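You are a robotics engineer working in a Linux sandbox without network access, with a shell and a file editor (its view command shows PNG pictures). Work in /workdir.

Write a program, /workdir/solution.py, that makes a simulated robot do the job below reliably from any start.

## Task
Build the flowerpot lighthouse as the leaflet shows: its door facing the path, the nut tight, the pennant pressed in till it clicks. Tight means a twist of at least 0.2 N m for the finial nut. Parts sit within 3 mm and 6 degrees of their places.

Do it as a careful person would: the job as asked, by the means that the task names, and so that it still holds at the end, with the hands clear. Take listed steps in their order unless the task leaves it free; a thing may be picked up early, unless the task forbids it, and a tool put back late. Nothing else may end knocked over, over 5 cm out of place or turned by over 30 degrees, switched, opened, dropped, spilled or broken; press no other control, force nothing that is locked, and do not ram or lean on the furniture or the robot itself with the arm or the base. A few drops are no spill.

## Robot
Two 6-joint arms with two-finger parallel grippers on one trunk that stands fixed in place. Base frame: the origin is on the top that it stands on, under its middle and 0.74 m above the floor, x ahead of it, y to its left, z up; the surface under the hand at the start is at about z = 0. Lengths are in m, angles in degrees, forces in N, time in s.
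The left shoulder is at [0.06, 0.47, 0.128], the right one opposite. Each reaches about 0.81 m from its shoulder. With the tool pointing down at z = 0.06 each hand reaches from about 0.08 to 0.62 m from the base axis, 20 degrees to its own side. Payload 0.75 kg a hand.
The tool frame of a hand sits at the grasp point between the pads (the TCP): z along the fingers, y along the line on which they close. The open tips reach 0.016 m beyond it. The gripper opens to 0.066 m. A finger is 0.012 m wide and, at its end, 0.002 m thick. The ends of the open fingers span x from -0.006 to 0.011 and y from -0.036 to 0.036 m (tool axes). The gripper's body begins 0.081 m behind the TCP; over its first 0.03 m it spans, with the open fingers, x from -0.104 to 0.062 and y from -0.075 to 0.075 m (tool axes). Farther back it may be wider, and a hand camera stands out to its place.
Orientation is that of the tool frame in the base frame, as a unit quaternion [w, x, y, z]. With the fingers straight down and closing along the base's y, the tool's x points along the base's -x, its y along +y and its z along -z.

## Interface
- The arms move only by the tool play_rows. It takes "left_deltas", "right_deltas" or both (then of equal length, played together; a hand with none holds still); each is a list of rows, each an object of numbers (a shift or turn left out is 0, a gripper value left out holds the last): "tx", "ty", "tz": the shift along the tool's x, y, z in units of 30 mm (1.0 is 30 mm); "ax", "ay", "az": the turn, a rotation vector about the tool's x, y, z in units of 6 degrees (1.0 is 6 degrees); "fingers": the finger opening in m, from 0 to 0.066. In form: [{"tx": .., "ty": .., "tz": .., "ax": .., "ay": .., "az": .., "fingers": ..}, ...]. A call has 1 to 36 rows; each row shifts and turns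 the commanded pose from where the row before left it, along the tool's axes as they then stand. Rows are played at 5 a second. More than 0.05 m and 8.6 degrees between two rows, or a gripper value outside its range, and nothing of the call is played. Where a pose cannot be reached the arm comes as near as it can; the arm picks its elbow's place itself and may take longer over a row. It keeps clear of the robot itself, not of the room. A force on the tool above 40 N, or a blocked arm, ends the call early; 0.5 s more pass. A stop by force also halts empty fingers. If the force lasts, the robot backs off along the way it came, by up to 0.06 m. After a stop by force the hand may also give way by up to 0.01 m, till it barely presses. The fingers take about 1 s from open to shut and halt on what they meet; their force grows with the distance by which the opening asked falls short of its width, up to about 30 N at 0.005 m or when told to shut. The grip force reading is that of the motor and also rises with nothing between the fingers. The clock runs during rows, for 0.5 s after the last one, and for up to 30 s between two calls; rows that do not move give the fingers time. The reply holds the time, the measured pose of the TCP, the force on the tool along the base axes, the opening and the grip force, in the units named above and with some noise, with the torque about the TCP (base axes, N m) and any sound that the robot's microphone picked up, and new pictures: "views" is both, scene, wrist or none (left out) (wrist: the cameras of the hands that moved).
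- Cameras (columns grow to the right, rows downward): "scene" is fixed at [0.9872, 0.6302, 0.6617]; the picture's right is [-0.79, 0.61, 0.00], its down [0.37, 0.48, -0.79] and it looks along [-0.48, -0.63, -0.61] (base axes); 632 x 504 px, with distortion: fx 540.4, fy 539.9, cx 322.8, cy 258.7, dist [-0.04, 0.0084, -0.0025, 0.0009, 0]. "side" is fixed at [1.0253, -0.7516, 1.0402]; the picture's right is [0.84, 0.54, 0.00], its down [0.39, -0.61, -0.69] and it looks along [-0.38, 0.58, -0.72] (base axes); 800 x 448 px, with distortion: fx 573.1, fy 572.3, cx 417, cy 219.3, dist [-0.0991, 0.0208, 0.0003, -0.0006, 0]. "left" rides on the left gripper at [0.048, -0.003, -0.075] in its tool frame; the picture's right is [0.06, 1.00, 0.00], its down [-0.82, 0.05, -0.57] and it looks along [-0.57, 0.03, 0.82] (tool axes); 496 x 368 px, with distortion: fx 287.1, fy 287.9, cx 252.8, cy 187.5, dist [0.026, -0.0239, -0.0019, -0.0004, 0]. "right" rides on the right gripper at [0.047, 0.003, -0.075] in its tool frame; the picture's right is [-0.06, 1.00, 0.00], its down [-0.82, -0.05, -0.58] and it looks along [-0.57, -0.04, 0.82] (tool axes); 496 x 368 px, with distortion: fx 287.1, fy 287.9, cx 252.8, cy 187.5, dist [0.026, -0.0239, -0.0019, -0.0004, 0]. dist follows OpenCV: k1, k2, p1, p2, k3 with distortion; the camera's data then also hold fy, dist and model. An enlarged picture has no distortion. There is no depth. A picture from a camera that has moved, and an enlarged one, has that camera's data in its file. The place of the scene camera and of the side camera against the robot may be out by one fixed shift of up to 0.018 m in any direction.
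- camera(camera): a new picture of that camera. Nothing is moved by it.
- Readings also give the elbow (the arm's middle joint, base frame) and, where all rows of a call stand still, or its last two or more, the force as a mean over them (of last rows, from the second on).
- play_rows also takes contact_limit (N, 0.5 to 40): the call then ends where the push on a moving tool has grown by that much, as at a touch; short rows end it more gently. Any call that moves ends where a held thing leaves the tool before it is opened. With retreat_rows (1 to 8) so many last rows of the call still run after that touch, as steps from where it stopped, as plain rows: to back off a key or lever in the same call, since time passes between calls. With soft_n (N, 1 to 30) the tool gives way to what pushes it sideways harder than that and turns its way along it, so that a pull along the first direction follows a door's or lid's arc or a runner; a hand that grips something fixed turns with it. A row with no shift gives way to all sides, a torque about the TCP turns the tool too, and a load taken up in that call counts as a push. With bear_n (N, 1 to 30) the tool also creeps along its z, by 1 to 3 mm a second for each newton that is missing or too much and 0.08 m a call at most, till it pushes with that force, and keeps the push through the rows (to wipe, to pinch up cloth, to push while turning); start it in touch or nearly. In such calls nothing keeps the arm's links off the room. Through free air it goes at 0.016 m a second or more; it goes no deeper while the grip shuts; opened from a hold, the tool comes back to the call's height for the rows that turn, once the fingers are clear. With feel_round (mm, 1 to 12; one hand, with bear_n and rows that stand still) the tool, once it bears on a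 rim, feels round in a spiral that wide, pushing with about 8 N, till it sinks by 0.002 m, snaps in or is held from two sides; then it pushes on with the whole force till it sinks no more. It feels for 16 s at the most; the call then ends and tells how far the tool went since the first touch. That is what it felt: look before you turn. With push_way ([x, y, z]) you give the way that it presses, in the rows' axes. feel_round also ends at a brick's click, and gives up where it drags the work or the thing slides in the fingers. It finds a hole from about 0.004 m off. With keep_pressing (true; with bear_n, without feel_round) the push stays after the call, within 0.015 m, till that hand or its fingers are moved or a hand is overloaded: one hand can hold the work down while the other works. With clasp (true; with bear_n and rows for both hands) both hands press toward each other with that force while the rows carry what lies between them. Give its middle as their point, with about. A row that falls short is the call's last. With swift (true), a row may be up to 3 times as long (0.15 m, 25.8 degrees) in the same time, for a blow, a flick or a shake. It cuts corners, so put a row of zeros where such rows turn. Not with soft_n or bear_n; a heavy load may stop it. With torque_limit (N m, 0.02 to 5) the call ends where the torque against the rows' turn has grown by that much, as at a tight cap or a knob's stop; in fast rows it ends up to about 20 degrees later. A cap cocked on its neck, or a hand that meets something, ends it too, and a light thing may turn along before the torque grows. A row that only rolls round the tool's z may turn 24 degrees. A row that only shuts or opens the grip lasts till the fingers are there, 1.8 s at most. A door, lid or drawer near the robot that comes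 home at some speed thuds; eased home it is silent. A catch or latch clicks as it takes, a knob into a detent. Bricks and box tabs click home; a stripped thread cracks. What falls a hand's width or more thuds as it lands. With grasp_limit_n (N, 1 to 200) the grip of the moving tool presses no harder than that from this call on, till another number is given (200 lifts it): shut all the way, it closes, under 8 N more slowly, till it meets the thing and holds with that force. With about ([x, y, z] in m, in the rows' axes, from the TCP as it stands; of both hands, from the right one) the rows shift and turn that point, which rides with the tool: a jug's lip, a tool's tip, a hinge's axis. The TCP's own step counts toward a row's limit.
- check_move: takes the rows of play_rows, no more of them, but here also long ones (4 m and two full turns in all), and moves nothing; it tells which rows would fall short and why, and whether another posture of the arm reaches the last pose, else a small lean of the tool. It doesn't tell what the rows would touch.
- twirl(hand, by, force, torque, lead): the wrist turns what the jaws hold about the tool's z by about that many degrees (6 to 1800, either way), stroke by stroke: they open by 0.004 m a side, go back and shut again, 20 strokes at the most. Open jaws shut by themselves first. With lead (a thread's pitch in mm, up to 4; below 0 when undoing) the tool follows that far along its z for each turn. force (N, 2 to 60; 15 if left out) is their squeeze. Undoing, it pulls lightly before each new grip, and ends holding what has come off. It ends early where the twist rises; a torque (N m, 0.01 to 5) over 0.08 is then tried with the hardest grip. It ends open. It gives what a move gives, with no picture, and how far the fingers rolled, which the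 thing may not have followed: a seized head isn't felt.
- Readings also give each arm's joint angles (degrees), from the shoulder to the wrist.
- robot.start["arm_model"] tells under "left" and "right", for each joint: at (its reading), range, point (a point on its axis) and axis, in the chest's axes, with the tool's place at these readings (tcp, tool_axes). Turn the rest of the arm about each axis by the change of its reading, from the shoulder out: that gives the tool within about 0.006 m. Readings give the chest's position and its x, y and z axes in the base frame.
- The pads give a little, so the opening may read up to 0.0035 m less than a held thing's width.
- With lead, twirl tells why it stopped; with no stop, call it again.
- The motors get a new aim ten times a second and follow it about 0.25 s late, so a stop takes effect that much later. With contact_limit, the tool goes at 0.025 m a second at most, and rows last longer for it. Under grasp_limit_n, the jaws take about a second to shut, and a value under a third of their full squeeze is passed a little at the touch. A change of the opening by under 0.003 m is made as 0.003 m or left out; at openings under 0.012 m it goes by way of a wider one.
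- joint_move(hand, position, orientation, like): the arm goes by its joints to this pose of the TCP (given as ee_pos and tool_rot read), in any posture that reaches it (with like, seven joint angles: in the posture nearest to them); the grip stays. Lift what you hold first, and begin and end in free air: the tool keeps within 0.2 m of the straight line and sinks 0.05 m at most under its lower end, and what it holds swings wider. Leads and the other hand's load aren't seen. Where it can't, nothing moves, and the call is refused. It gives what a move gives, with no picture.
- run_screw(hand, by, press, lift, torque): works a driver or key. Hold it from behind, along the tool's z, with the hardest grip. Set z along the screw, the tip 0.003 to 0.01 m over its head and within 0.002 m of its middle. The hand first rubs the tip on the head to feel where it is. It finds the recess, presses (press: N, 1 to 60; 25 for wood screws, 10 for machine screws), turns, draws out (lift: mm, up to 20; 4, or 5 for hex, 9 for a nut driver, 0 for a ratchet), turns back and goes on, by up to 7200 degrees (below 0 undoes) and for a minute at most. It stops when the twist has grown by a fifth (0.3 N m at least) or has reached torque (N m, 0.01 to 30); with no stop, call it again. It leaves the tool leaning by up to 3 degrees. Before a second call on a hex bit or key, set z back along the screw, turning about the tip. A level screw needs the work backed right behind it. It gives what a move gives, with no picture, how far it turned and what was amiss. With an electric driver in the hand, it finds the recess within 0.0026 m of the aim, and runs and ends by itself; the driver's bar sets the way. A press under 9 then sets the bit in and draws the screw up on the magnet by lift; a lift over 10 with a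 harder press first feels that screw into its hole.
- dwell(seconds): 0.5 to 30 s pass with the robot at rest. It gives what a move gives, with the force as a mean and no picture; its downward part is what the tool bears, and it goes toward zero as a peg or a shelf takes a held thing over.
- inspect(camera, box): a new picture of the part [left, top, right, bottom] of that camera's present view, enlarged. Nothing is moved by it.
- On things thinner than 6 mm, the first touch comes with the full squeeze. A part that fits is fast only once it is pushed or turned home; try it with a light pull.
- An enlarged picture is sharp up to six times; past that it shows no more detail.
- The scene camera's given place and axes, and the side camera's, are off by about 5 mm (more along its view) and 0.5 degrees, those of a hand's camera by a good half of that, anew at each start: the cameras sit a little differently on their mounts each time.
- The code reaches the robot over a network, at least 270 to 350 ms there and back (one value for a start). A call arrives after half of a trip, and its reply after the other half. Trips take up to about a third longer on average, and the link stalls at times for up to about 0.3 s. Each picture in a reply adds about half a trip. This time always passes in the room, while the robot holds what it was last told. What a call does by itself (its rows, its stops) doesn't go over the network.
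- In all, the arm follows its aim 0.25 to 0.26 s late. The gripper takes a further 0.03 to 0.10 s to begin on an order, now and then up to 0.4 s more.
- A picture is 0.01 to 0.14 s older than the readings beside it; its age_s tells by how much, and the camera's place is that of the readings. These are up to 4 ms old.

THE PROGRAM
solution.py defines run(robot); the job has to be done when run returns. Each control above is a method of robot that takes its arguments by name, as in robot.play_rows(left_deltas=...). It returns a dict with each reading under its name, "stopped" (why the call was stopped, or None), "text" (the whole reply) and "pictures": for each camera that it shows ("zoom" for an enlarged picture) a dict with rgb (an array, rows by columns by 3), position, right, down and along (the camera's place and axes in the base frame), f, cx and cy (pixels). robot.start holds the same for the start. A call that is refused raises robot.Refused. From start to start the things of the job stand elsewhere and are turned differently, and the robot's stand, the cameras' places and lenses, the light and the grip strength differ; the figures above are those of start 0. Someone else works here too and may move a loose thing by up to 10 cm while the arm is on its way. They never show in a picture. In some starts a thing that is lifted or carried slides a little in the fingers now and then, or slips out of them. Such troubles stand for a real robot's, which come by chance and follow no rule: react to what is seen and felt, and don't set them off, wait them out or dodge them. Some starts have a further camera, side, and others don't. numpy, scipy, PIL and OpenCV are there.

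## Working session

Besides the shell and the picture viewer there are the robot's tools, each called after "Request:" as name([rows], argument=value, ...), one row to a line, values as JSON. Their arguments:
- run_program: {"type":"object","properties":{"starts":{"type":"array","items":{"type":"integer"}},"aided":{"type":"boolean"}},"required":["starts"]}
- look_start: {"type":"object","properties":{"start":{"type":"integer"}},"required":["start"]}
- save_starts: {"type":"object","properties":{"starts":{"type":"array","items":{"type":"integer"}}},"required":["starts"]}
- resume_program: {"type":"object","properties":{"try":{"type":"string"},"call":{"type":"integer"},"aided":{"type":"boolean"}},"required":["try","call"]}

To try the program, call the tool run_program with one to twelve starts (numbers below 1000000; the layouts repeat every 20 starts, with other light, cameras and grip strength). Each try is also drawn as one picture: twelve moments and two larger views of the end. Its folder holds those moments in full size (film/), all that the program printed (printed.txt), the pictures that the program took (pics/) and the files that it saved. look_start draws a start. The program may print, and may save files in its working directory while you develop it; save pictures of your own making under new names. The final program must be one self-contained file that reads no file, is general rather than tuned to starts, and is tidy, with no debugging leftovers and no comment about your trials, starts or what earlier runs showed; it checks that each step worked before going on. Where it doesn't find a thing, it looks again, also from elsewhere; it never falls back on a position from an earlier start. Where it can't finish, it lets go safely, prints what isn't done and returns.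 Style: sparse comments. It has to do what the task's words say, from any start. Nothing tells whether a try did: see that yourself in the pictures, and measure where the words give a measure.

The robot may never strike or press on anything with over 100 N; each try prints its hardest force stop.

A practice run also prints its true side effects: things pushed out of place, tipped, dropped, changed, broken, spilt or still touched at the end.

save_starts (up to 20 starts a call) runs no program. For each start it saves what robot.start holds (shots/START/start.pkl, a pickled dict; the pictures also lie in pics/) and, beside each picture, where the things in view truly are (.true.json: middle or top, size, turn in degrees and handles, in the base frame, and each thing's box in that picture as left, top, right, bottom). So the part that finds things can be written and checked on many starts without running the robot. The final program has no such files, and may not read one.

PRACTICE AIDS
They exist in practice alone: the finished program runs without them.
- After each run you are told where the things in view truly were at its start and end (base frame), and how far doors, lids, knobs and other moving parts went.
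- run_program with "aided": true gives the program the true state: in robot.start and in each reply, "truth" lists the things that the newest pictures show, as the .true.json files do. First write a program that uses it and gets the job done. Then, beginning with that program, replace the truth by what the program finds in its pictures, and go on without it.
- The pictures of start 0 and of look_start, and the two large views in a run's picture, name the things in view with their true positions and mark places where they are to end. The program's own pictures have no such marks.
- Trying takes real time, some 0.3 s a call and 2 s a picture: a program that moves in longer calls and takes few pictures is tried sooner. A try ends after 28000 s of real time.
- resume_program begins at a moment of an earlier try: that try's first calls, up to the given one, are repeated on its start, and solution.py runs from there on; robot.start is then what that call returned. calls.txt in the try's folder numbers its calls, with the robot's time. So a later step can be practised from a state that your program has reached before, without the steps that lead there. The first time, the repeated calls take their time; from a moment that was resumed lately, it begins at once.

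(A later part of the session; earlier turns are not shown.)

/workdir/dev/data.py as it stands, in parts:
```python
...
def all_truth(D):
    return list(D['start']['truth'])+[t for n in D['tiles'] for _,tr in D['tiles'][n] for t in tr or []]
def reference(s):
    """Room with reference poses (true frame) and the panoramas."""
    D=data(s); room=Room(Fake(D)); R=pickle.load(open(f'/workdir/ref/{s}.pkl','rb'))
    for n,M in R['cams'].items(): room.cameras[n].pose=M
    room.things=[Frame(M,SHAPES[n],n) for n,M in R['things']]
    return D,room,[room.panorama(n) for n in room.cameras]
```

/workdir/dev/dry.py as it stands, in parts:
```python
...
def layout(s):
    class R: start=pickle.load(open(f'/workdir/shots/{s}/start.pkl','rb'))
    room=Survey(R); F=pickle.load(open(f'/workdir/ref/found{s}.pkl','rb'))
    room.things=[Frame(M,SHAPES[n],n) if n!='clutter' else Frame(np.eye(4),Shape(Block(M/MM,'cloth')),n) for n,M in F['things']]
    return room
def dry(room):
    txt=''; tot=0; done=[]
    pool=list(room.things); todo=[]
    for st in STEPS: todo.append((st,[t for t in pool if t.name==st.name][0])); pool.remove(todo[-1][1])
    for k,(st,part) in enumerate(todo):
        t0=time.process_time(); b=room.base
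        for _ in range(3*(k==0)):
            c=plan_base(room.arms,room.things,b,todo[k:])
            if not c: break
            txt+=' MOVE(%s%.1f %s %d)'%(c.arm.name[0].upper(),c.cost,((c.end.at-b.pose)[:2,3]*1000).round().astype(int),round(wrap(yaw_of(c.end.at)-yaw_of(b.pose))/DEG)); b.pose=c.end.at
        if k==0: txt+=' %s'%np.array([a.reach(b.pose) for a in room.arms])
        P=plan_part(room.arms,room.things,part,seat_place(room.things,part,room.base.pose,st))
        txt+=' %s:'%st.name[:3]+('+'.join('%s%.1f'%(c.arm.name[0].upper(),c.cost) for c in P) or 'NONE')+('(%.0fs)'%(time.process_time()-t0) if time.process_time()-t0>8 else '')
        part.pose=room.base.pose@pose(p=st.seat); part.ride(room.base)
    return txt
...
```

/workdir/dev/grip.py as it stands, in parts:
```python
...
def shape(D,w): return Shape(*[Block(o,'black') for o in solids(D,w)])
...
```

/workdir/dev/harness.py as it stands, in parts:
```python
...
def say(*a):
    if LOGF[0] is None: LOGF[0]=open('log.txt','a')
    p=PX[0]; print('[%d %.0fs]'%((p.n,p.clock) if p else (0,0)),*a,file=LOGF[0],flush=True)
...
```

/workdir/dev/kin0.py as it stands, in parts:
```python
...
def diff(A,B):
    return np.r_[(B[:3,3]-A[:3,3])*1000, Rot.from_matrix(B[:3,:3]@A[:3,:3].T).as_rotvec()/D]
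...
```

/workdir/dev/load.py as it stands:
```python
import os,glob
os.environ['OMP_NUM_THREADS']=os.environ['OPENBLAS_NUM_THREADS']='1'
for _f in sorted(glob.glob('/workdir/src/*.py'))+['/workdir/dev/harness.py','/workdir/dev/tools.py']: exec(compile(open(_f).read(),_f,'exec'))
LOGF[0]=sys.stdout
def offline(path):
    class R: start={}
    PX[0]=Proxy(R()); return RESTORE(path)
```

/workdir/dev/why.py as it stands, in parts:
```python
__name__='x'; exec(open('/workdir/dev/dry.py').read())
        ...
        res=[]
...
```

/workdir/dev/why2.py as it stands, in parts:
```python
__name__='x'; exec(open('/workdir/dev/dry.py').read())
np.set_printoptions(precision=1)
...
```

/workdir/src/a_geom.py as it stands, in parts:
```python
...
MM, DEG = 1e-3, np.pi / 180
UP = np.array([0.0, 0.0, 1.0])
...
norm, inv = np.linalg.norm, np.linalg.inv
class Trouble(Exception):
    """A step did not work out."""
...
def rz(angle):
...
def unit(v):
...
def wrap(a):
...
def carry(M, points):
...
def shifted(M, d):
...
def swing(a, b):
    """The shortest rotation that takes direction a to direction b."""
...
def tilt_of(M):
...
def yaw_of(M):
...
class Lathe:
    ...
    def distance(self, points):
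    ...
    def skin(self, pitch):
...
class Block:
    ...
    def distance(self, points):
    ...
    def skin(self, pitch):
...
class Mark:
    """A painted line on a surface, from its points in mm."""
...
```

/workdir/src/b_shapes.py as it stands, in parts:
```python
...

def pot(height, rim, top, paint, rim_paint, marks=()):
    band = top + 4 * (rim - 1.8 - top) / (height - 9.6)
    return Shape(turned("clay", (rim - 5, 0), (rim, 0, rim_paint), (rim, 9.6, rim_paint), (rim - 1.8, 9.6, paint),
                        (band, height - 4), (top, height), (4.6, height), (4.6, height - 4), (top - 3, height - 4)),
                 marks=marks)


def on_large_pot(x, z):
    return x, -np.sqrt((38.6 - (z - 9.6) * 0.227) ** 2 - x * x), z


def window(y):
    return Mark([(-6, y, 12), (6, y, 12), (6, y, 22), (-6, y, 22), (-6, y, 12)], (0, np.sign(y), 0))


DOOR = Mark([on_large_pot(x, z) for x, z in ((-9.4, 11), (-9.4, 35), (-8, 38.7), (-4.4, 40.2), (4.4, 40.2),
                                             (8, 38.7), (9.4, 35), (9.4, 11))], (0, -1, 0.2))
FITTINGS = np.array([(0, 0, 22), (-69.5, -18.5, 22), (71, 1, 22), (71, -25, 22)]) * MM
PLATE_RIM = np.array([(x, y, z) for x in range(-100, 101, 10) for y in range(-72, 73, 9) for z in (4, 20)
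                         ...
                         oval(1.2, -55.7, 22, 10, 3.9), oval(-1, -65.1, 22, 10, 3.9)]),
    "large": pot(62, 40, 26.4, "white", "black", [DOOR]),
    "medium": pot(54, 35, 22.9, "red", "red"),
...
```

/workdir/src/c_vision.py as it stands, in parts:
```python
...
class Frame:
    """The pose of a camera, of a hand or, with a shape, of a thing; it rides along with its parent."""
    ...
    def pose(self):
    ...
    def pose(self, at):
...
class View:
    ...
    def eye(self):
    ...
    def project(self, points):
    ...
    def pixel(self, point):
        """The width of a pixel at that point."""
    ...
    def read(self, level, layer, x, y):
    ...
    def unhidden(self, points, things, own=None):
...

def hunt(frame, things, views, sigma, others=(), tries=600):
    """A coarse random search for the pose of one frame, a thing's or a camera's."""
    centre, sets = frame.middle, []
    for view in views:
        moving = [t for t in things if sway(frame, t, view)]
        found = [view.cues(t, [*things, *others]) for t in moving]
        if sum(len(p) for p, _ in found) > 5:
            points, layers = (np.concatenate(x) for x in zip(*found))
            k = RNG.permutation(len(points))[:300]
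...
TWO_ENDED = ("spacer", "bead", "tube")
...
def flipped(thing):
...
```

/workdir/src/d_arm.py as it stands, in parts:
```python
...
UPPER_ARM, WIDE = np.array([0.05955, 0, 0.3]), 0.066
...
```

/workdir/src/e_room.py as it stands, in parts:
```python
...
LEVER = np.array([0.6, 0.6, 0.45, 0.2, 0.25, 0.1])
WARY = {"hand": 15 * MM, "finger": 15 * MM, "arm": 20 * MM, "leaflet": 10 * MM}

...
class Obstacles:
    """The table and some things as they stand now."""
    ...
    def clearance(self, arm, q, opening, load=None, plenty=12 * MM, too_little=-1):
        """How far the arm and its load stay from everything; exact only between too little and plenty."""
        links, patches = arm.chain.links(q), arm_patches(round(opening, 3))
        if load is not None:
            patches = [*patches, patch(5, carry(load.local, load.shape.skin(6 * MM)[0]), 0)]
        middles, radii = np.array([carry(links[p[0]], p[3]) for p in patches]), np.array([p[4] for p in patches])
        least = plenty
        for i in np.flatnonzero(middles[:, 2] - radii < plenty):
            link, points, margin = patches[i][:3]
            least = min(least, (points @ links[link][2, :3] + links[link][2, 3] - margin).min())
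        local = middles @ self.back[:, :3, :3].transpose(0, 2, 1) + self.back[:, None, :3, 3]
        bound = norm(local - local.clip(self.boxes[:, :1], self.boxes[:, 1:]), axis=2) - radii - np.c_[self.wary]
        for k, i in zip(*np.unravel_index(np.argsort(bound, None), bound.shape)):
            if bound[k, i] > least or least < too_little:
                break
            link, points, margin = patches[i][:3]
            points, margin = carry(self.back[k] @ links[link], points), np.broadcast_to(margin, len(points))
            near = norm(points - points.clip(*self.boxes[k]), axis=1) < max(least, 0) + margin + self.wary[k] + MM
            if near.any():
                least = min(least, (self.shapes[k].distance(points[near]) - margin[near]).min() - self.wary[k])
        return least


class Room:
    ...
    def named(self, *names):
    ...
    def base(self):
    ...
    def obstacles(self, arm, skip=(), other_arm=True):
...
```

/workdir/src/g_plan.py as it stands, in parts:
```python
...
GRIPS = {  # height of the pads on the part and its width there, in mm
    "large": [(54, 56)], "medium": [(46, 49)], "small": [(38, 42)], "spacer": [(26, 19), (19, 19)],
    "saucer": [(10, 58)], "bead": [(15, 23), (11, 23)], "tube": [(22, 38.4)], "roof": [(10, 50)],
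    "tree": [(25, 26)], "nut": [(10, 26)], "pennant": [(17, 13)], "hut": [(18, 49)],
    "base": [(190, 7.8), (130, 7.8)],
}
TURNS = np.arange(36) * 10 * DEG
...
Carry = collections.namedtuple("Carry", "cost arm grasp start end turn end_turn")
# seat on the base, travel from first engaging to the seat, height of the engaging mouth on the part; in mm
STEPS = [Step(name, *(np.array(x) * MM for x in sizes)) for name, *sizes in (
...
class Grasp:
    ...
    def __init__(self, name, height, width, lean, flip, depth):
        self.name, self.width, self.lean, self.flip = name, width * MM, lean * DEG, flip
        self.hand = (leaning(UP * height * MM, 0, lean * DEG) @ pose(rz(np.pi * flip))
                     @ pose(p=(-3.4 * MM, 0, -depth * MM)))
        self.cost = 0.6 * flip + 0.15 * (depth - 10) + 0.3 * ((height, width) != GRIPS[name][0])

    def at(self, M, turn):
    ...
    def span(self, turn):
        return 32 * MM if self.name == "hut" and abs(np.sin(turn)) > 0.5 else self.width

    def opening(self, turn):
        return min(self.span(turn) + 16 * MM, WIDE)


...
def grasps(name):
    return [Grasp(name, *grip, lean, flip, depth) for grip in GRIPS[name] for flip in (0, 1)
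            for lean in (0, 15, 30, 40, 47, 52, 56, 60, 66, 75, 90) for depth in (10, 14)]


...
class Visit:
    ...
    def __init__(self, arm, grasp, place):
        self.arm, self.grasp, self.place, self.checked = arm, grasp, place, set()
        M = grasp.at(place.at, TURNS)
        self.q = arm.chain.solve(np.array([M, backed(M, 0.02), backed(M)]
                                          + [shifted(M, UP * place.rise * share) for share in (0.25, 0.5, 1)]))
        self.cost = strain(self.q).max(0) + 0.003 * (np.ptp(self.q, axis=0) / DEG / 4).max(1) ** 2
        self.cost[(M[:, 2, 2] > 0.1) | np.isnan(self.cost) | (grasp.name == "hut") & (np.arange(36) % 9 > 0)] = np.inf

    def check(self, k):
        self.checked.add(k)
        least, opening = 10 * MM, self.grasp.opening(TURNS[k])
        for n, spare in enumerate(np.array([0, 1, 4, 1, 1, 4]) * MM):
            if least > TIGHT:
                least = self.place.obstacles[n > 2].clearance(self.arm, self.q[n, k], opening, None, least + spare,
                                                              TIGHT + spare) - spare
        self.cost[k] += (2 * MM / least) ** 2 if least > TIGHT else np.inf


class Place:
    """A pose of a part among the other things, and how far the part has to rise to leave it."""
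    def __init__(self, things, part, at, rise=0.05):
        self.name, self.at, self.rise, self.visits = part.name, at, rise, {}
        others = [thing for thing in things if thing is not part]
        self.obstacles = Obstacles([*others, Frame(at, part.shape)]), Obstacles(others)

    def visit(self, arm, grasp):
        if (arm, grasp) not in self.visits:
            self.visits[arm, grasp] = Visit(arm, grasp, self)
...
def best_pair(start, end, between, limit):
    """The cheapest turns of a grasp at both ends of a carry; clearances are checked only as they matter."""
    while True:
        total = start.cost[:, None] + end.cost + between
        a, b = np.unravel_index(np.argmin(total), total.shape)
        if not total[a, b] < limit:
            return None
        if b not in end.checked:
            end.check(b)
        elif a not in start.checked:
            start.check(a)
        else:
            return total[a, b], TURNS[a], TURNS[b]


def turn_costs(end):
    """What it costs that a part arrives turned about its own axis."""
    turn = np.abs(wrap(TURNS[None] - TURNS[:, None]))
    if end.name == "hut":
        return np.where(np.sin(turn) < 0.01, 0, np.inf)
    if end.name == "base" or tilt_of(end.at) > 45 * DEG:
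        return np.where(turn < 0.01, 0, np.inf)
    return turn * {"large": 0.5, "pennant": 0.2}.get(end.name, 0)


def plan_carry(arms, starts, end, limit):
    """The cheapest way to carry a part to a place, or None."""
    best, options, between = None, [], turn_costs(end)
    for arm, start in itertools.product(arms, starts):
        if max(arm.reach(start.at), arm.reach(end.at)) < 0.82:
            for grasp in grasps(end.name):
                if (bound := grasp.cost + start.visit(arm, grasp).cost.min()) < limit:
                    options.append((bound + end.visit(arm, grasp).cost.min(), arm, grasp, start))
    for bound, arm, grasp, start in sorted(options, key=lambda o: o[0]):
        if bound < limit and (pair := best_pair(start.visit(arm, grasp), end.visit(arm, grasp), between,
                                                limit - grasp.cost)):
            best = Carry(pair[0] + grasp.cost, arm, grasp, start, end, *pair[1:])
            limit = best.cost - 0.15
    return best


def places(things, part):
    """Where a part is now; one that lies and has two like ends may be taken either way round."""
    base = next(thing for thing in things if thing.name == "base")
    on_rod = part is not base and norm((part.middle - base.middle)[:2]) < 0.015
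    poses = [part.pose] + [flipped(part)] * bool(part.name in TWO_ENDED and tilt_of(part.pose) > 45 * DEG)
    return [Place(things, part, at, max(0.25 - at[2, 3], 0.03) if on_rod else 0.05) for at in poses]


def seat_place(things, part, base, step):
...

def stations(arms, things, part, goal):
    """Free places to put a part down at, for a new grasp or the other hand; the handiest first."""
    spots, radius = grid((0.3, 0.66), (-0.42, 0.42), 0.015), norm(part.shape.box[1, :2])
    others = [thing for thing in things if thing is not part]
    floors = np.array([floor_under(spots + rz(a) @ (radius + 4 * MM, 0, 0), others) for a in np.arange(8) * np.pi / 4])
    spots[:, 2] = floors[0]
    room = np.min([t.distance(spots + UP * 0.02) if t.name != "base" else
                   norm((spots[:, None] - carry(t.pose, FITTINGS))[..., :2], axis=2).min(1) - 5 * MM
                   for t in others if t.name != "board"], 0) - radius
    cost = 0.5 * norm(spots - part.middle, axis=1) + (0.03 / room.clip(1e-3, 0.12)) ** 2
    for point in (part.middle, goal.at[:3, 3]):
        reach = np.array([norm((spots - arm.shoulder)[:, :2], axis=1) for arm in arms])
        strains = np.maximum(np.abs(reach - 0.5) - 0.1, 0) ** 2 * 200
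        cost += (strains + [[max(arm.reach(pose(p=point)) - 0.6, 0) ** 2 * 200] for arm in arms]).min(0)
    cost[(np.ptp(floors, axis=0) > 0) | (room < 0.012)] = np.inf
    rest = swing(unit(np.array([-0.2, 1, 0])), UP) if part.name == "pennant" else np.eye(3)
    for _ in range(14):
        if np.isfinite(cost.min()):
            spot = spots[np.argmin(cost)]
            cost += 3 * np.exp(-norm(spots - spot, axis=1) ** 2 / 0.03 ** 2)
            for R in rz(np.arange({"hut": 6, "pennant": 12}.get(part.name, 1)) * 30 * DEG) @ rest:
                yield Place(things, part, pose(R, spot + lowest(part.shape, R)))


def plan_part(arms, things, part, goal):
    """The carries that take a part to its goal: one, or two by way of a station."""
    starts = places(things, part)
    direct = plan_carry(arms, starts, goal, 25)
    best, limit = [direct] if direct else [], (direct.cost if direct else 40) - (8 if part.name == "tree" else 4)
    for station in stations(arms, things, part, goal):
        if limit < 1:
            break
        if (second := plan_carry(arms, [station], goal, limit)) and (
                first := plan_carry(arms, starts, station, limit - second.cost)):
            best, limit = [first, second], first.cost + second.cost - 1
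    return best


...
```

```bash
cd /workdir; cp -r src /tmp/src_old; python3 - <<'EOF'
def sub(p,*pairs):
    s=open(p).read()
    for a,b in pairs:
        assert s.count(a)==1,(p,a,s.count(a)); s=s.replace(a,b)
    open(p,'w').write(s)
sub('src/b_shapes.py',
 ('def pot(height, rim, top, paint, rim_paint, marks=()):','def pot(height, rim, top, paint, rim_paint):'),
 ('''(top - 3, height - 4)),
                 marks=marks)''','(top - 3, height - 4)))'),
 ('''def on_large_pot(x, z):
    return x, -np.sqrt((38.6 - (z - 9.6) * 0.227) ** 2 - x * x), z


def window(y):
    return Mark([(-6, y, 12), (6, y, 12), (6, y, 22), (-6, y, 22), (-6, y, 12)], (0, np.sign(y), 0))


DOOR = Mark([on_large_pot(x, z) for x, z in ((-9.4, 11), (-9.4, 35), (-8, 38.7), (-4.4, 40.2), (4.4, 40.2),
                                             (8, 38.7), (9.4, 35), (9.4, 11))], (0, -1, 0.2))
''','''DOOR_MIDLINE = np.array([(0, -38.6 + (z - 9.6) * 0.227, z) for z in range(15, 35, 3)]) * MM
'''),
 ('"white", "black", [DOOR])','"white", "black")'))
sub('src/c_vision.py',
 ('''def hunt(frame,''','''def find_door(pot, views, others):
    """Turns the large pot's pose to where its blue door is seen, or else can hide; tells whether it was seen."""
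    ring = (rz(np.arange(360) * DEG) @ DOOR_MIDLINE.T).transpose(0, 2, 1).reshape(-1, 3)
    points, normals = carry(pot.pose, ring), unit(unit(ring * [1, 1, 0]) + 0.23 * UP) @ pot.pose[:3, :3].T
    votes, weight = np.zeros(len(ring)), np.full(len(ring), 0.1)
    for view in views:
        w = (np.sum(normals * unit(view.eye - points), 1) - 0.25).clip(0) * MM / view.pixel(pot.middle)
        w *= view.unhidden(points, [t for t in others if t is not pot])
        x, y = view.project(points).round().clip(0, view.size - 1).astype(int).T
        red, _, blue = np.log(view.rgb[y, x] + 10.0).T
        votes, weight = votes + w * np.clip((blue - red - 0.35) / 0.25, -1, 1), weight + w
    profile = votes.reshape(360, -1).sum(1) / weight.reshape(360, -1).sum(1)
    apart = np.abs(wrap(np.subtract.outer(*[np.arange(360) * DEG] * 2)))
    score = np.clip((16.5 * DEG - apart) / (2 * DEG), 0, 1) @ profile / 31
    seen = score.max() > 0.35
    turn = np.argmax(score if seen else score + 0.1 * np.cos(apart) @ profile / 100 - 0.1 * apart[0]) * DEG
    say("   door", round(score.max(), 2), round(wrap(turn) / DEG))  # DEV
    pot.pose = pot.pose @ pose(rz(turn))
    return seen


def hunt(frame,'''))
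sub('src/e_room.py',
 ('''WARY = {"hand": 15 * MM, "finger": 15 * MM, "arm": 20 * MM, "leaflet": 10 * MM}''',
  '''WARY = {"hand": 15 * MM, "finger": 15 * MM, "arm": 20 * MM, "leaflet": 10 * MM, "board": -1.2 * MM}'''),
 ('''links[link][2, 3] - margin).min())''','''links[link][2, 3] - margin).min() - WARY["board"])'''))
sub('src/g_plan.py',
 ('''    "saucer": [(10, 58)], "bead": [(15, 23), (11, 23)], "tube": [(22, 38.4)], "roof": [(10, 50)],
    "tree": [(25, 26)], "nut": [(10, 26)], "pennant": [(17, 13)], "hut": [(18, 49)],
''','''    "saucer": [(10, 58), (4, 58)], "bead": [(15, 23), (11, 23)], "tube": [(22, 38.4), (16, 38.4)],
    "roof": [(10, 50), (5, 50)], "tree": [(25, 26)], "nut": [(10, 26), (6, 26)],
    "pennant": [(17, 13), (14, 13), (20, 13), (4, 7.8)], "hut": [(18, 49), (12, 49)],
'''),
 ('''        self.cost = 0.6 * flip + 0.15 * (depth - 10) + 0.3 * ((height, width) != GRIPS[name][0])''',
  '''        self.cost = 0.6 * flip + 0.15 * (depth - 10) + 0.7 * ((height, width) != GRIPS[name][0])'''),
 ('''        return 32 * MM if self.name == "hut" and abs(np.sin(turn)) > 0.5 else self.width

    def opening(self, turn):
        return min(self.span(turn) + 16 * MM, WIDE)
''','''        return 32 * MM if self.name == "hut" and abs(np.sin(turn)) > 0.7 else self.width

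    def opening(self, turn):
        spare = {"pennant": 9 * MM, "hut": 17 * MM + abs(skew(turn)) * 0.045}.get(self.name, 13 * MM)
        return min(self.span(turn) + spare, WIDE)


def skew(turn):
    return wrap(4 * turn) / 4
'''),
 ('''for lean in (0, 15, 30, 40, 47, 52, 56, 60, 66, 75, 90) for depth in (10, 14)]''',
  '''for lean in (0, 15, 30, 40, 47, 52, 56, 60, 66, 75, 90, 105, 120, 132, 144, 160) for depth in (10, 14)]'''),
 ('''        M = grasp.at(place.at, TURNS)
''','''        M = grasp.at(place.at, place.turns)
'''),
 ('''        self.cost[(M[:, 2, 2] > 0.1) | np.isnan(self.cost) | (grasp.name == "hut") & (np.arange(36) % 9 > 0)] = np.inf
''','''        self.cost += 20 * M[:, 2, 2].clip(0) ** 2 + (grasp.name == "hut") * (skew(TURNS) / (11 * DEG)) ** 2
        self.cost[np.isnan(self.cost) | (grasp.name == "hut") & (np.abs(skew(TURNS)) > 25 * DEG)] = np.inf
'''),
 ('''self.grasp.opening(TURNS[k])''','''self.grasp.opening(self.place.turns[k])'''),
 ('''        self.obstacles = Obstacles([*others, Frame(at, part.shape)]), Obstacles(others)
''','''        self.obstacles = Obstacles([*others, Frame(at, part.shape)]), Obstacles(others)
        level = np.arctan2(at[2, 1], at[2, 0]) * (part.name != "hut" and abs(at[2, 2]) < 0.8)
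        self.turns = TURNS + wrap(36 * level) / 36
'''),
 ('''            return total[a, b], TURNS[a], TURNS[b]''','''            return total[a, b], start.place.turns[a], end.place.turns[b]'''),
 ('''        return np.where(np.sin(turn) < 0.01, 0, np.inf)
    if end.name == "base" or tilt_of(end.at) > 45 * DEG:
''','''        return np.where((np.sin(turn) < 0.5) & (np.abs(skew(TURNS)) < 0.01), 0, np.inf)
    if end.name == "base" or end.name == "pennant" and tilt_of(end.at) > 45 * DEG:
'''),
 ('''            for grasp in grasps(end.name):
                if (bound := grasp.cost + start.visit(arm, grasp).cost.min()) < limit:
                    options.append((bound + end.visit(arm, grasp).cost.min(), arm, grasp, start))
''','''            known, new = sorted((start, end), key=lambda place: -len(place.visits))
            for grasp in grasps(end.name):
                if (bound := grasp.cost + known.visit(arm, grasp).cost.min()) < limit:
                    options.append((bound + new.visit(arm, grasp).cost.min(), arm, grasp, start))
'''),
 ('''    poses = [part.pose] + [flipped(part)] * bool(part.name in TWO_ENDED and tilt_of(part.pose) > 45 * DEG)
''','''    poses = [part.pose] + [flipped(part)] * bool(part.name in TWO_ENDED and tilt_of(part.pose) > 45 * DEG)
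'''),
 ('''def stations(arms, things, part, goal):''','''def stations(arms, things, part, goal, ups):'''),
 ('''    rest = swing(unit(np.array([-0.2, 1, 0])), UP) if part.name == "pennant" else np.eye(3)
    for _ in range(14):
''','''    rests = [rz(turn) @ swing(unit(np.array(up, float)), UP) for up in ups
             for turn in TURNS[:36 if up[2] < 1 else 18 if part.name == "hut" else 1:3]]
    for _ in range(14 if len(rests) < 12 else 6):
'''),
 ('''            for R in rz(np.arange({"hut": 6, "pennant": 12}.get(part.name, 1)) * 30 * DEG) @ rest:
''','''            for R in rests:
'''),
 ('''    """The carries that take a part to its goal: one, or two by way of a station."""
    starts = places(things, part)
    direct = plan_carry(arms, starts, goal, 25)
    best, limit = [direct] if direct else [], (direct.cost if direct else 40) - (8 if part.name == "tree" else 4)
    for station in stations(arms, things, part, goal):
        if limit < 1:
            break
        if (second := plan_carry(arms, [station], goal, limit)) and (
                first := plan_carry(arms, starts, station, limit - second.cost)):
            best, limit = [first, second], first.cost + second.cost - 1
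    return best
''','''    """The first carry on a part's way to its goal; that may lead to a station. None if it cannot be taken."""
    starts, nearer = places(things, part), None
    best = plan_carry(arms, starts, goal, 25)
    limit = (best.cost if best else 40) - (8 if part.name == "tree" else 4)
    for ups in ([UP] * (part.name != "pennant"), LYING.get(part.name, [])):
        for station in stations(arms, things, part, goal, ups) if limit > 1 else ():
            if limit > 1 and (first := plan_carry(arms, starts, station, limit)):
                nearer = nearer or first
                if second := plan_carry(arms, [station], goal, limit - first.cost):
                    best, limit = first, first.cost + second.cost - 1
                    say("   via", np.round(station.at[:3, 3], 2), round(tilt_of(station.at) / DEG), first.cost, second.arm.name, second.cost)  # DEV
        limit -= 3
    return best or nearer


def plan_stroke(arms, choices, things, part, angle):
    """The grasp that turns a part on the rod farthest toward an angle."""
    place, options = Place(things, part, part.pose, 3 * MM), []
    steps = int(np.sign(angle)) * np.arange(min(int(abs(angle) / (10 * DEG)) + 2, 12))
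    for arm, grasp in itertools.product(arms, choices):
        visit = place.visit(arm, grasp)
        for k in np.flatnonzero(visit.cost < 6):
            run = (k + steps) % 36
            smooth = (visit.cost[run[1:]] < 6) & (np.abs(np.diff(visit.q[0, run], axis=0)).max(1) < 35 * DEG)
            options += [(2 * grasp.cost + visit.cost[run[:n + 1]].max() - n, visit, run[:n + 1])
                        for n in range(1, np.cumprod(smooth).sum() + 1)]

    @functools.cache
    def free(visit, k):
        opening = visit.grasp.opening(0)
        return all(place.obstacles[1].clearance(visit.arm, q, opening, None, 3 * MM, 2 * MM) > 2 * MM
                   for q in visit.q[:3, k])

    for _, visit, run in sorted(options, key=lambda o: o[0]):
        if all(free(visit, k) for k in run):
            if run[0] not in visit.checked:
                visit.check(run[0])
            if visit.cost[run[0]] < np.inf:
                most = (len(run) - 1) * 10 * DEG
                return Stroke(visit.arm, visit.grasp, place.turns[run[0]], np.clip(angle, -most, most))
    raise Trouble(f"no hand can turn the {part.name}")
'''),
 ('''# seat on the base,''','''Stroke = collections.namedtuple("Stroke", "arm grasp turn angle")
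LYING = {"pennant": [(-0.2, 1, 0), (-0.2, -1, 0)], "hut": [(1, 0, 0), (0, 1, 0)], "tree": [(1, 0, -0.3)],
         "nut": [(1, 0, 0)]} | dict.fromkeys(("large", "medium", "small"), [(1, 0, -0.22)])
# seat on the base,'''))
sub('dev/dry.py',("""('+'.join('%s%.1f'%(c.arm.name[0].upper(),c.cost) for c in P) or 'NONE')""","""('%s%.1f/%d'%(P.arm.name[0].upper(),P.cost,round(P.grasp.lean/DEG))+'+'*(P.end is not G) if P else 'NONE')"""),
 ("P=plan_part(room.arms,room.things,part,seat_place(room.things,part,room.base.pose,st))","G=seat_place(room.things,part,room.base.pose,st); P=plan_part(room.arms,room.things,part,G)"))
EOF
(python3 dev/dry.py 3 8 18 2 > /tmp/dryA.txt 2>&1 &) ; python3 dev/dry.py 12 15 19 7 > /tmp/dryB.txt 2>&1; sleep 30; cat /tmp/dryA.txt /tmp/dryB.txt; cat dev/data.py
```

```text
3 [ 0.55 -0.1 ] -62 [0.75 0.61]  MOVE(R0.3 [-120   60] 60) [0.63 0.57] tre:L0.2/15(20s) hut:L2.1/144+ lar:R1.6/47 spa:R0.5/30 med:R0.8/40 spa:R1.2/90 sma:R0.6/40 sau:L0.7/52 bea:L0.7/47 tub:L0.4/47 roo:L0.5/47 nut:L0.5/40 pen:L1.7/90
8 [ 0.49 -0.09] 86 [0.71 0.57]  MOVE(R0.5 [-45  45] 100) [0.64 0.57] tre:L1.3/47(9s) hut:L0.3/30 lar:R1.7/47 spa:R2.1/66 med:R0.7/40 spa:R0.5/30 sma:R0.8/40 sau:L0.7/47 bea:L0.6/47 tub:L0.6/47 roo:L0.6/47 nut:L0.6/47 pen:L4.5/90
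18 [0.53 0.01] 159 [0.66 0.67]  MOVE(L0.4 [-90 -15] 30) [0.61 0.6 ] tre:L0.2/30 hut:L0.3/30 lar:R1.6/47 spa:R0.9/90 med:R0.8/47 spa:R0.4/40 sma:R0.6/40 sau:L0.6/47 bea:L0.5/40 tub:L0.3/40 roo:L0.4/40 nut:L4.3/105 pen:L1.7/90
2 [0.55 0.01] 5 [0.67 0.69]  MOVE(L0.2 [-75   0] 0) [0.61 0.64] tre:L0.2/30(13s) hut:L3.4/60 lar:R2.4/47 spa:R2.0/47 med:R1.0/47 spa:R0.6/47 sma:R0.9/47 sau:L0.6/40 bea:L0.5/40 tub:L0.3/40 roo:L0.5/40 nut:L0.6/40 pen:L1.4/90
12 [ 0.54 -0.1 ] -141 [0.74 0.61]  MOVE(R0.3 [-90  60] -40) [0.64 0.58] tre:L0.3/40(12s) hut:L2.8/52 lar:R1.6/47 spa:R0.5/40 med:R0.8/40 spa:R0.3/40 sma:R0.7/40 sau:L0.8/47 bea:L0.6/47 tub:L0.4/47 roo:L0.6/47 nut:L0.6/47 pen:L4.1/75
[0 0s]    via [0.53 0.41 0.  ] 0 0.8916709086225876 left 0.42661914178909954
15 [ 0.5 -0.1] -3 [0.72 0.57]  MOVE(R0.2 [-90  60] 10) [0.62 0.55] tre:L0.3/15(20s) hut:L0.9/56+ lar:R1.6/47 spa:R0.4/30 med:R0.6/40 spa:R0.3/30 sma:R0.6/30 sau:L0.7/40 bea:L0.5/40 tub:L0.3/52 roo:L0.5/40 nut:L0.4/40 pen:NONE(16s)
19 [ 0.58 -0.09] 144 [0.77 0.64]  MOVE(R0.3 [-75  45] 40) [0.68 0.61] tre:L0.5/47(12s) hut:L6.4/52 lar:R1.7/47 spa:R0.5/40 med:R0.8/47 spa:R0.5/40 sma:R0.8/47 sau:L1.4/52 bea:L1.3/56 tub:L0.8/56 roo:L1.1/52 nut:L0.6/60 pen:L1.9/90
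7 [ 0.48 -0.09] 91 [0.7  0.56]  MOVE(R0.4 [-45  60] 90) [0.62 0.58] tre:L4.7/66(13s) hut:L1.2/47 lar:R1.8/47 spa:R0.5/40 med:R0.8/40 spa:R0.4/40 sma:R0.7/40 sau:L0.7/40 bea:L0.7/47 tub:L0.3/52 roo:L0.5/47 nut:L0.4/90 pen:L1.8/90
def data(s): return pickle.load(open(glob.glob(f'/workdir/runs/0[23][90]_start{s}/data.pkl')[0],'rb'))
class Fake:
    """Replays gathered tiles: an enlarged picture is the stored tile nearest to the box."""
    def __init__(s,D): s.D=D; s.start=D['start']
    def camera(s,camera): return {'pictures':{camera:s.start['pictures'][camera]}}
    def inspect(s,camera,box):
        L=s.start['pictures'][camera]; u=(np.reshape(box,(2,2)).mean(0)-(L['cx'],L['cy']))/L['f']; u=u/(1+L['dist'][0]*u@u)
        size=np.array(L['rgb'].shape[1::-1])
        return {'pictures':{'zoom':min((p for p,_ in s.D['tiles'][camera]),key=lambda p:norm((size/2-(p['cx'],p['cy']))/p['f']-u))}}
def all_truth(D):
    return list(D['start']['truth'])+[t for n in D['tiles'] for _,tr in D['tiles'][n] for t in tr or []]
def reference(s):
    """Room with reference poses (true frame) and the panoramas."""
    D=data(s); room=Room(Fake(D)); R=pickle.load(open(f'/workdir/ref/{s}.pkl','rb'))
    for n,M in R['cams'].items(): room.cameras[n].pose=M
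    room.things=[Frame(M,SHAPES[n],n) for n,M in R['things']]
    return D,room,[room.panorama(n) for n in room.cameras]
```

```bash
cd /workdir; cat > /tmp/t.py <<'EOF'
__name__='x'; exec(open('/workdir/dev/dry.py').read())
s=15; D,ref,views=reference(s); room=layout(s); p=room.named('pennant')[0]; q=ref.named('pennant')[0]
print(p.pose[:3,3]/MM,q.pose[:3,3]/MM,q.pose[:3,2],[t for t in all_truth(D) if 'pennant' in t['name']][:1])
ims=[]
for v in views:
    u=v.project(q.middle).astype(int); im=v.rgb[max(u[1]-70,0):u[1]+70,max(u[0]-90,0):u[0]+90,::-1]; ims.append(cv2.resize(im,(720,560),interpolation=cv2.INTER_CUBIC))
cv2.imwrite('/tmp/m.png',np.hstack(ims))
for b in room.named('board'): print(carry(inv(b.pose),carry(p.pose,np.array([[0,0,0],[0,0,.017],[0,0,.048],[.029,0,.039]])))/MM)
for s in range(20):
    D,ref,views=reference(s); pot=ref.named('large')[0]; y=[t['yaw'] for t in all_truth(D) if t['name']=='large tower pot' and 'size' in t][0]
    LOGF[0]=open('/tmp/x.txt','w'); pot.pose=pot.pose@pose(rz(1.0)); seen=find_door(pot,views,ref.things); print(s,seen,round(wrap(yaw_of(pot.pose)-y*DEG)/DEG,1),round(tilt_of(pot.pose)/DEG),open('/tmp/x.txt').read().split('door')[1].strip(),end=' | ')
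EOF
python3 /tmp/t.py
```

```text
[564.27  46.28   4.61] [567.67  46.84   5.55] [-0.91 -0.4   0.01] [{'name': 'blue pennant', 'centre': [0.55, 0.026, 0.004], 'size': [0.036, 0.013, 0.049], 'yaw': -66.0, 'tilt': 90, 'foot_top_z': [-0.005, 0.014]}]
[[123.46  67.29   5.08]
 [130.44  51.8    5.44]
 [143.16  23.53   6.1 ]
 [165.5   43.33   0.52]]
[[-400.7    54.24    5.36]
 [-393.35   38.91    5.71]
 [-379.95   10.97    6.34]
 [-358.1    31.3     0.75]]
0 True 0.1 0 0.7 -57 | 1 True 0.4 0 0.73 -57 | 2 True -0.9 0 0.62 -58 | 3 False -0.8 0 0.13 -58 | 4 True 0.4 0 0.63 -57 | 5 True 0.5 0 0.79 -57 | 6 True 0.2 0 0.72 -57 | 7 True 0.3 0 0.82 -57 | 8 True -0.7 0 0.71 -58 | 9 True 0.4 0 0.6 -57 | 10 True -0.9 0 0.71 -58 | 11 False -2.7 0 0.02 -60 | 12 False 34.3 0 0.0 -23 | 13 True 0.5 10 0.59 -57 | 14 False 17.3 0 0.0 -40 | 15 False -1.7 0 0.11 -59 | 16 True 0.2 0 0.82 -57 | 17 True -0.0 11 0.64 -57 | 18 True 0.2 0 0.72 -57 | 19 True 0.1 0 0.66 -57 | 
```

View /tmp/m.png

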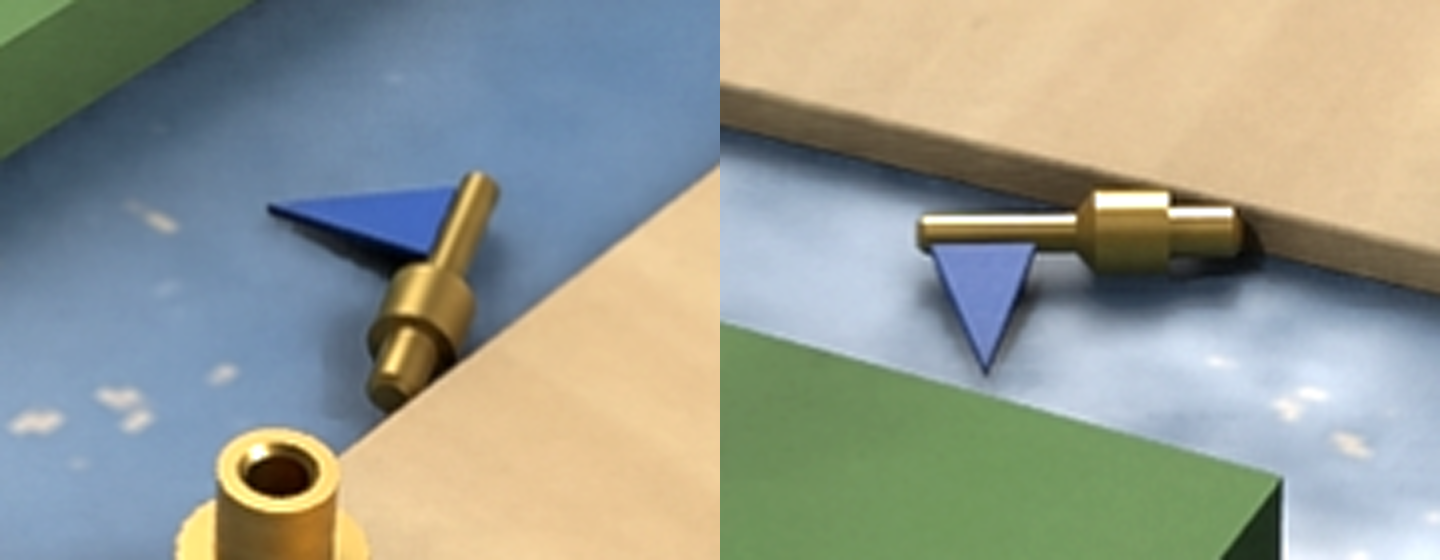

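```bash
cd /workdir; cat > /tmp/sub.py <<'EOF'
def sub(p,*pairs):
    s=open(p).read()
    for a,b in pairs:
        assert s.count(a)==1,(p,a,s.count(a)); s=s.replace(a,b)
    open(p,'w').write(s)
EOF
cp /tmp/sub.py dev/sub.py; python3 - <<'EOF'
exec(open('/workdir/dev/sub.py').read())
sub('src/g_plan.py',
('''    return [Place(things, part, at, max(0.25 - at[2, 3], 0.03) if on_rod else 0.05) for at in poses]''',
'''    skin = carry(part.pose, part.shape.skin(3 * MM)[0])
    sunk = np.clip(-min([skin[:, 2].min()] + [t.distance(skin).min() for t in things if t.name == "board"]), 0, 2 * MM)
    return [Place(things, part, shifted(at, UP * sunk), max(0.25 - at[2, 3], 0.03) if on_rod else 0.05) for at in poses]'''))
EOF
python3 dev/why.py 15:pennant 8:pennant 12:pennant 3:pennant | cut -c1-200
```

```text
15 pennant [0.55 0.03 0.  ] axis [-0.91 -0.41  0.02] x [ 0.4  -0.9  -0.19] [0.66, 0.72] bearing [-42, 46]
   left [(inf, 0.0, 60, 0, 0), (inf, 0.0, 60, 0, 0), (inf, 0.0, 60, 0, 0), (inf, 0.0, 60, 0, 0), (inf, 0.0, 60, 0, 0), (inf, 0.0, 60, 0, 0)] ik [(0.0, 60, 0, 0), (0.0, 60, 0, 0), (0.0, 60, 0, 0)]
   right [(5.0, 0.2, 40, 1, 270), (inf, 0.1, 15, 0, 0), (inf, 0.1, 15, 0, 0), (inf, 0.1, 15, 0, 0), (inf, 0.1, 15, 0, 0), (inf, 0.1, 15, 0, 0)] ik [(0.1, 15, 0, 0), (0.1, 15, 0, 0), (0.1, 15, 0, 0)]
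8 pennant [0.46 0.23 0.01] axis [-0.94  0.35  0.  ] x [-0.34 -0.92 -0.17] [0.48, 0.82] bearing [-31, 61]
   left [(0.4, 0.0, 90, 1, 270), (0.5, 0.0, 75, 1, 270), (0.6, 0.0, 105, 1, 280), (0.8, 0.0, 66, 1, 270), (1.1, 0.0, 60, 1, 270), (1.2, 0.0, 90, 1, 260)] ik [(0.0, 15, 0, 0), (0.0, 15, 0, 0), (0.0, 15
   right [(inf, inf, 0, 0, 0), (inf, inf, 0, 0, 0), (inf, inf, 0, 0, 0), (inf, inf, 0, 0, 0), (inf, inf, 0, 0, 0), (inf, inf, 0, 0, 0)] ik [(inf, 0, 0, 0), (inf, 0, 0, 0), (inf, 0, 0, 0)]
12 pennant [0.61 0.3  0.01] axis [-0.87 -0.45  0.17] x [ 0.45 -0.89 -0.06] [0.58, 0.97] bearing [-17, 54]
   left [(0.7, 0.0, 66, 0, 270), (0.7, 0.0, 75, 0, 290), (0.7, 0.0, 75, 1, 290), (0.8, 0.0, 75, 0, 270), (0.9, 0.0, 66, 1, 270), (1.0, 0.0, 75, 0, 290)] ik [(0.0, 40, 0, 0), (0.0, 40, 0, 0), (0.0, 40,
   right [(inf, inf, 0, 0, 0), (inf, inf, 0, 0, 0), (inf, inf, 0, 0, 0), (inf, inf, 0, 0, 0), (inf, inf, 0, 0, 0), (inf, inf, 0, 0, 0)] ik [(inf, 0, 0, 0), (inf, 0, 0, 0), (inf, 0, 0, 0)]
3 pennant [0.54 0.31 0.  ] axis [ 0.73 -0.65  0.22] x [ 0.68  0.64 -0.37] [0.48, 0.91] bearing [-19, 58]
   left [(0.2, 0.0, 90, 0, 290), (0.3, 0.0, 75, 0, 280), (0.3, 0.0, 105, 0, 290), (0.4, 0.0, 75, 0, 270), (0.4, 0.0, 75, 0, 290), (0.4, 0.0, 75, 1, 270)] ik [(0.0, 60, 0, 0), (0.0, 60, 0, 0), (0.0, 60
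   right [(inf, inf, 0, 0, 0), (inf, inf, 0, 0, 0), (inf, inf, 0, 0, 0), (inf, inf, 0, 0, 0), (inf, inf, 0, 0, 0), (inf, inf, 0, 0, 0)] ik [(inf, 0, 0, 0), (inf, 0, 0, 0), (inf, 0, 0, 0)]
```

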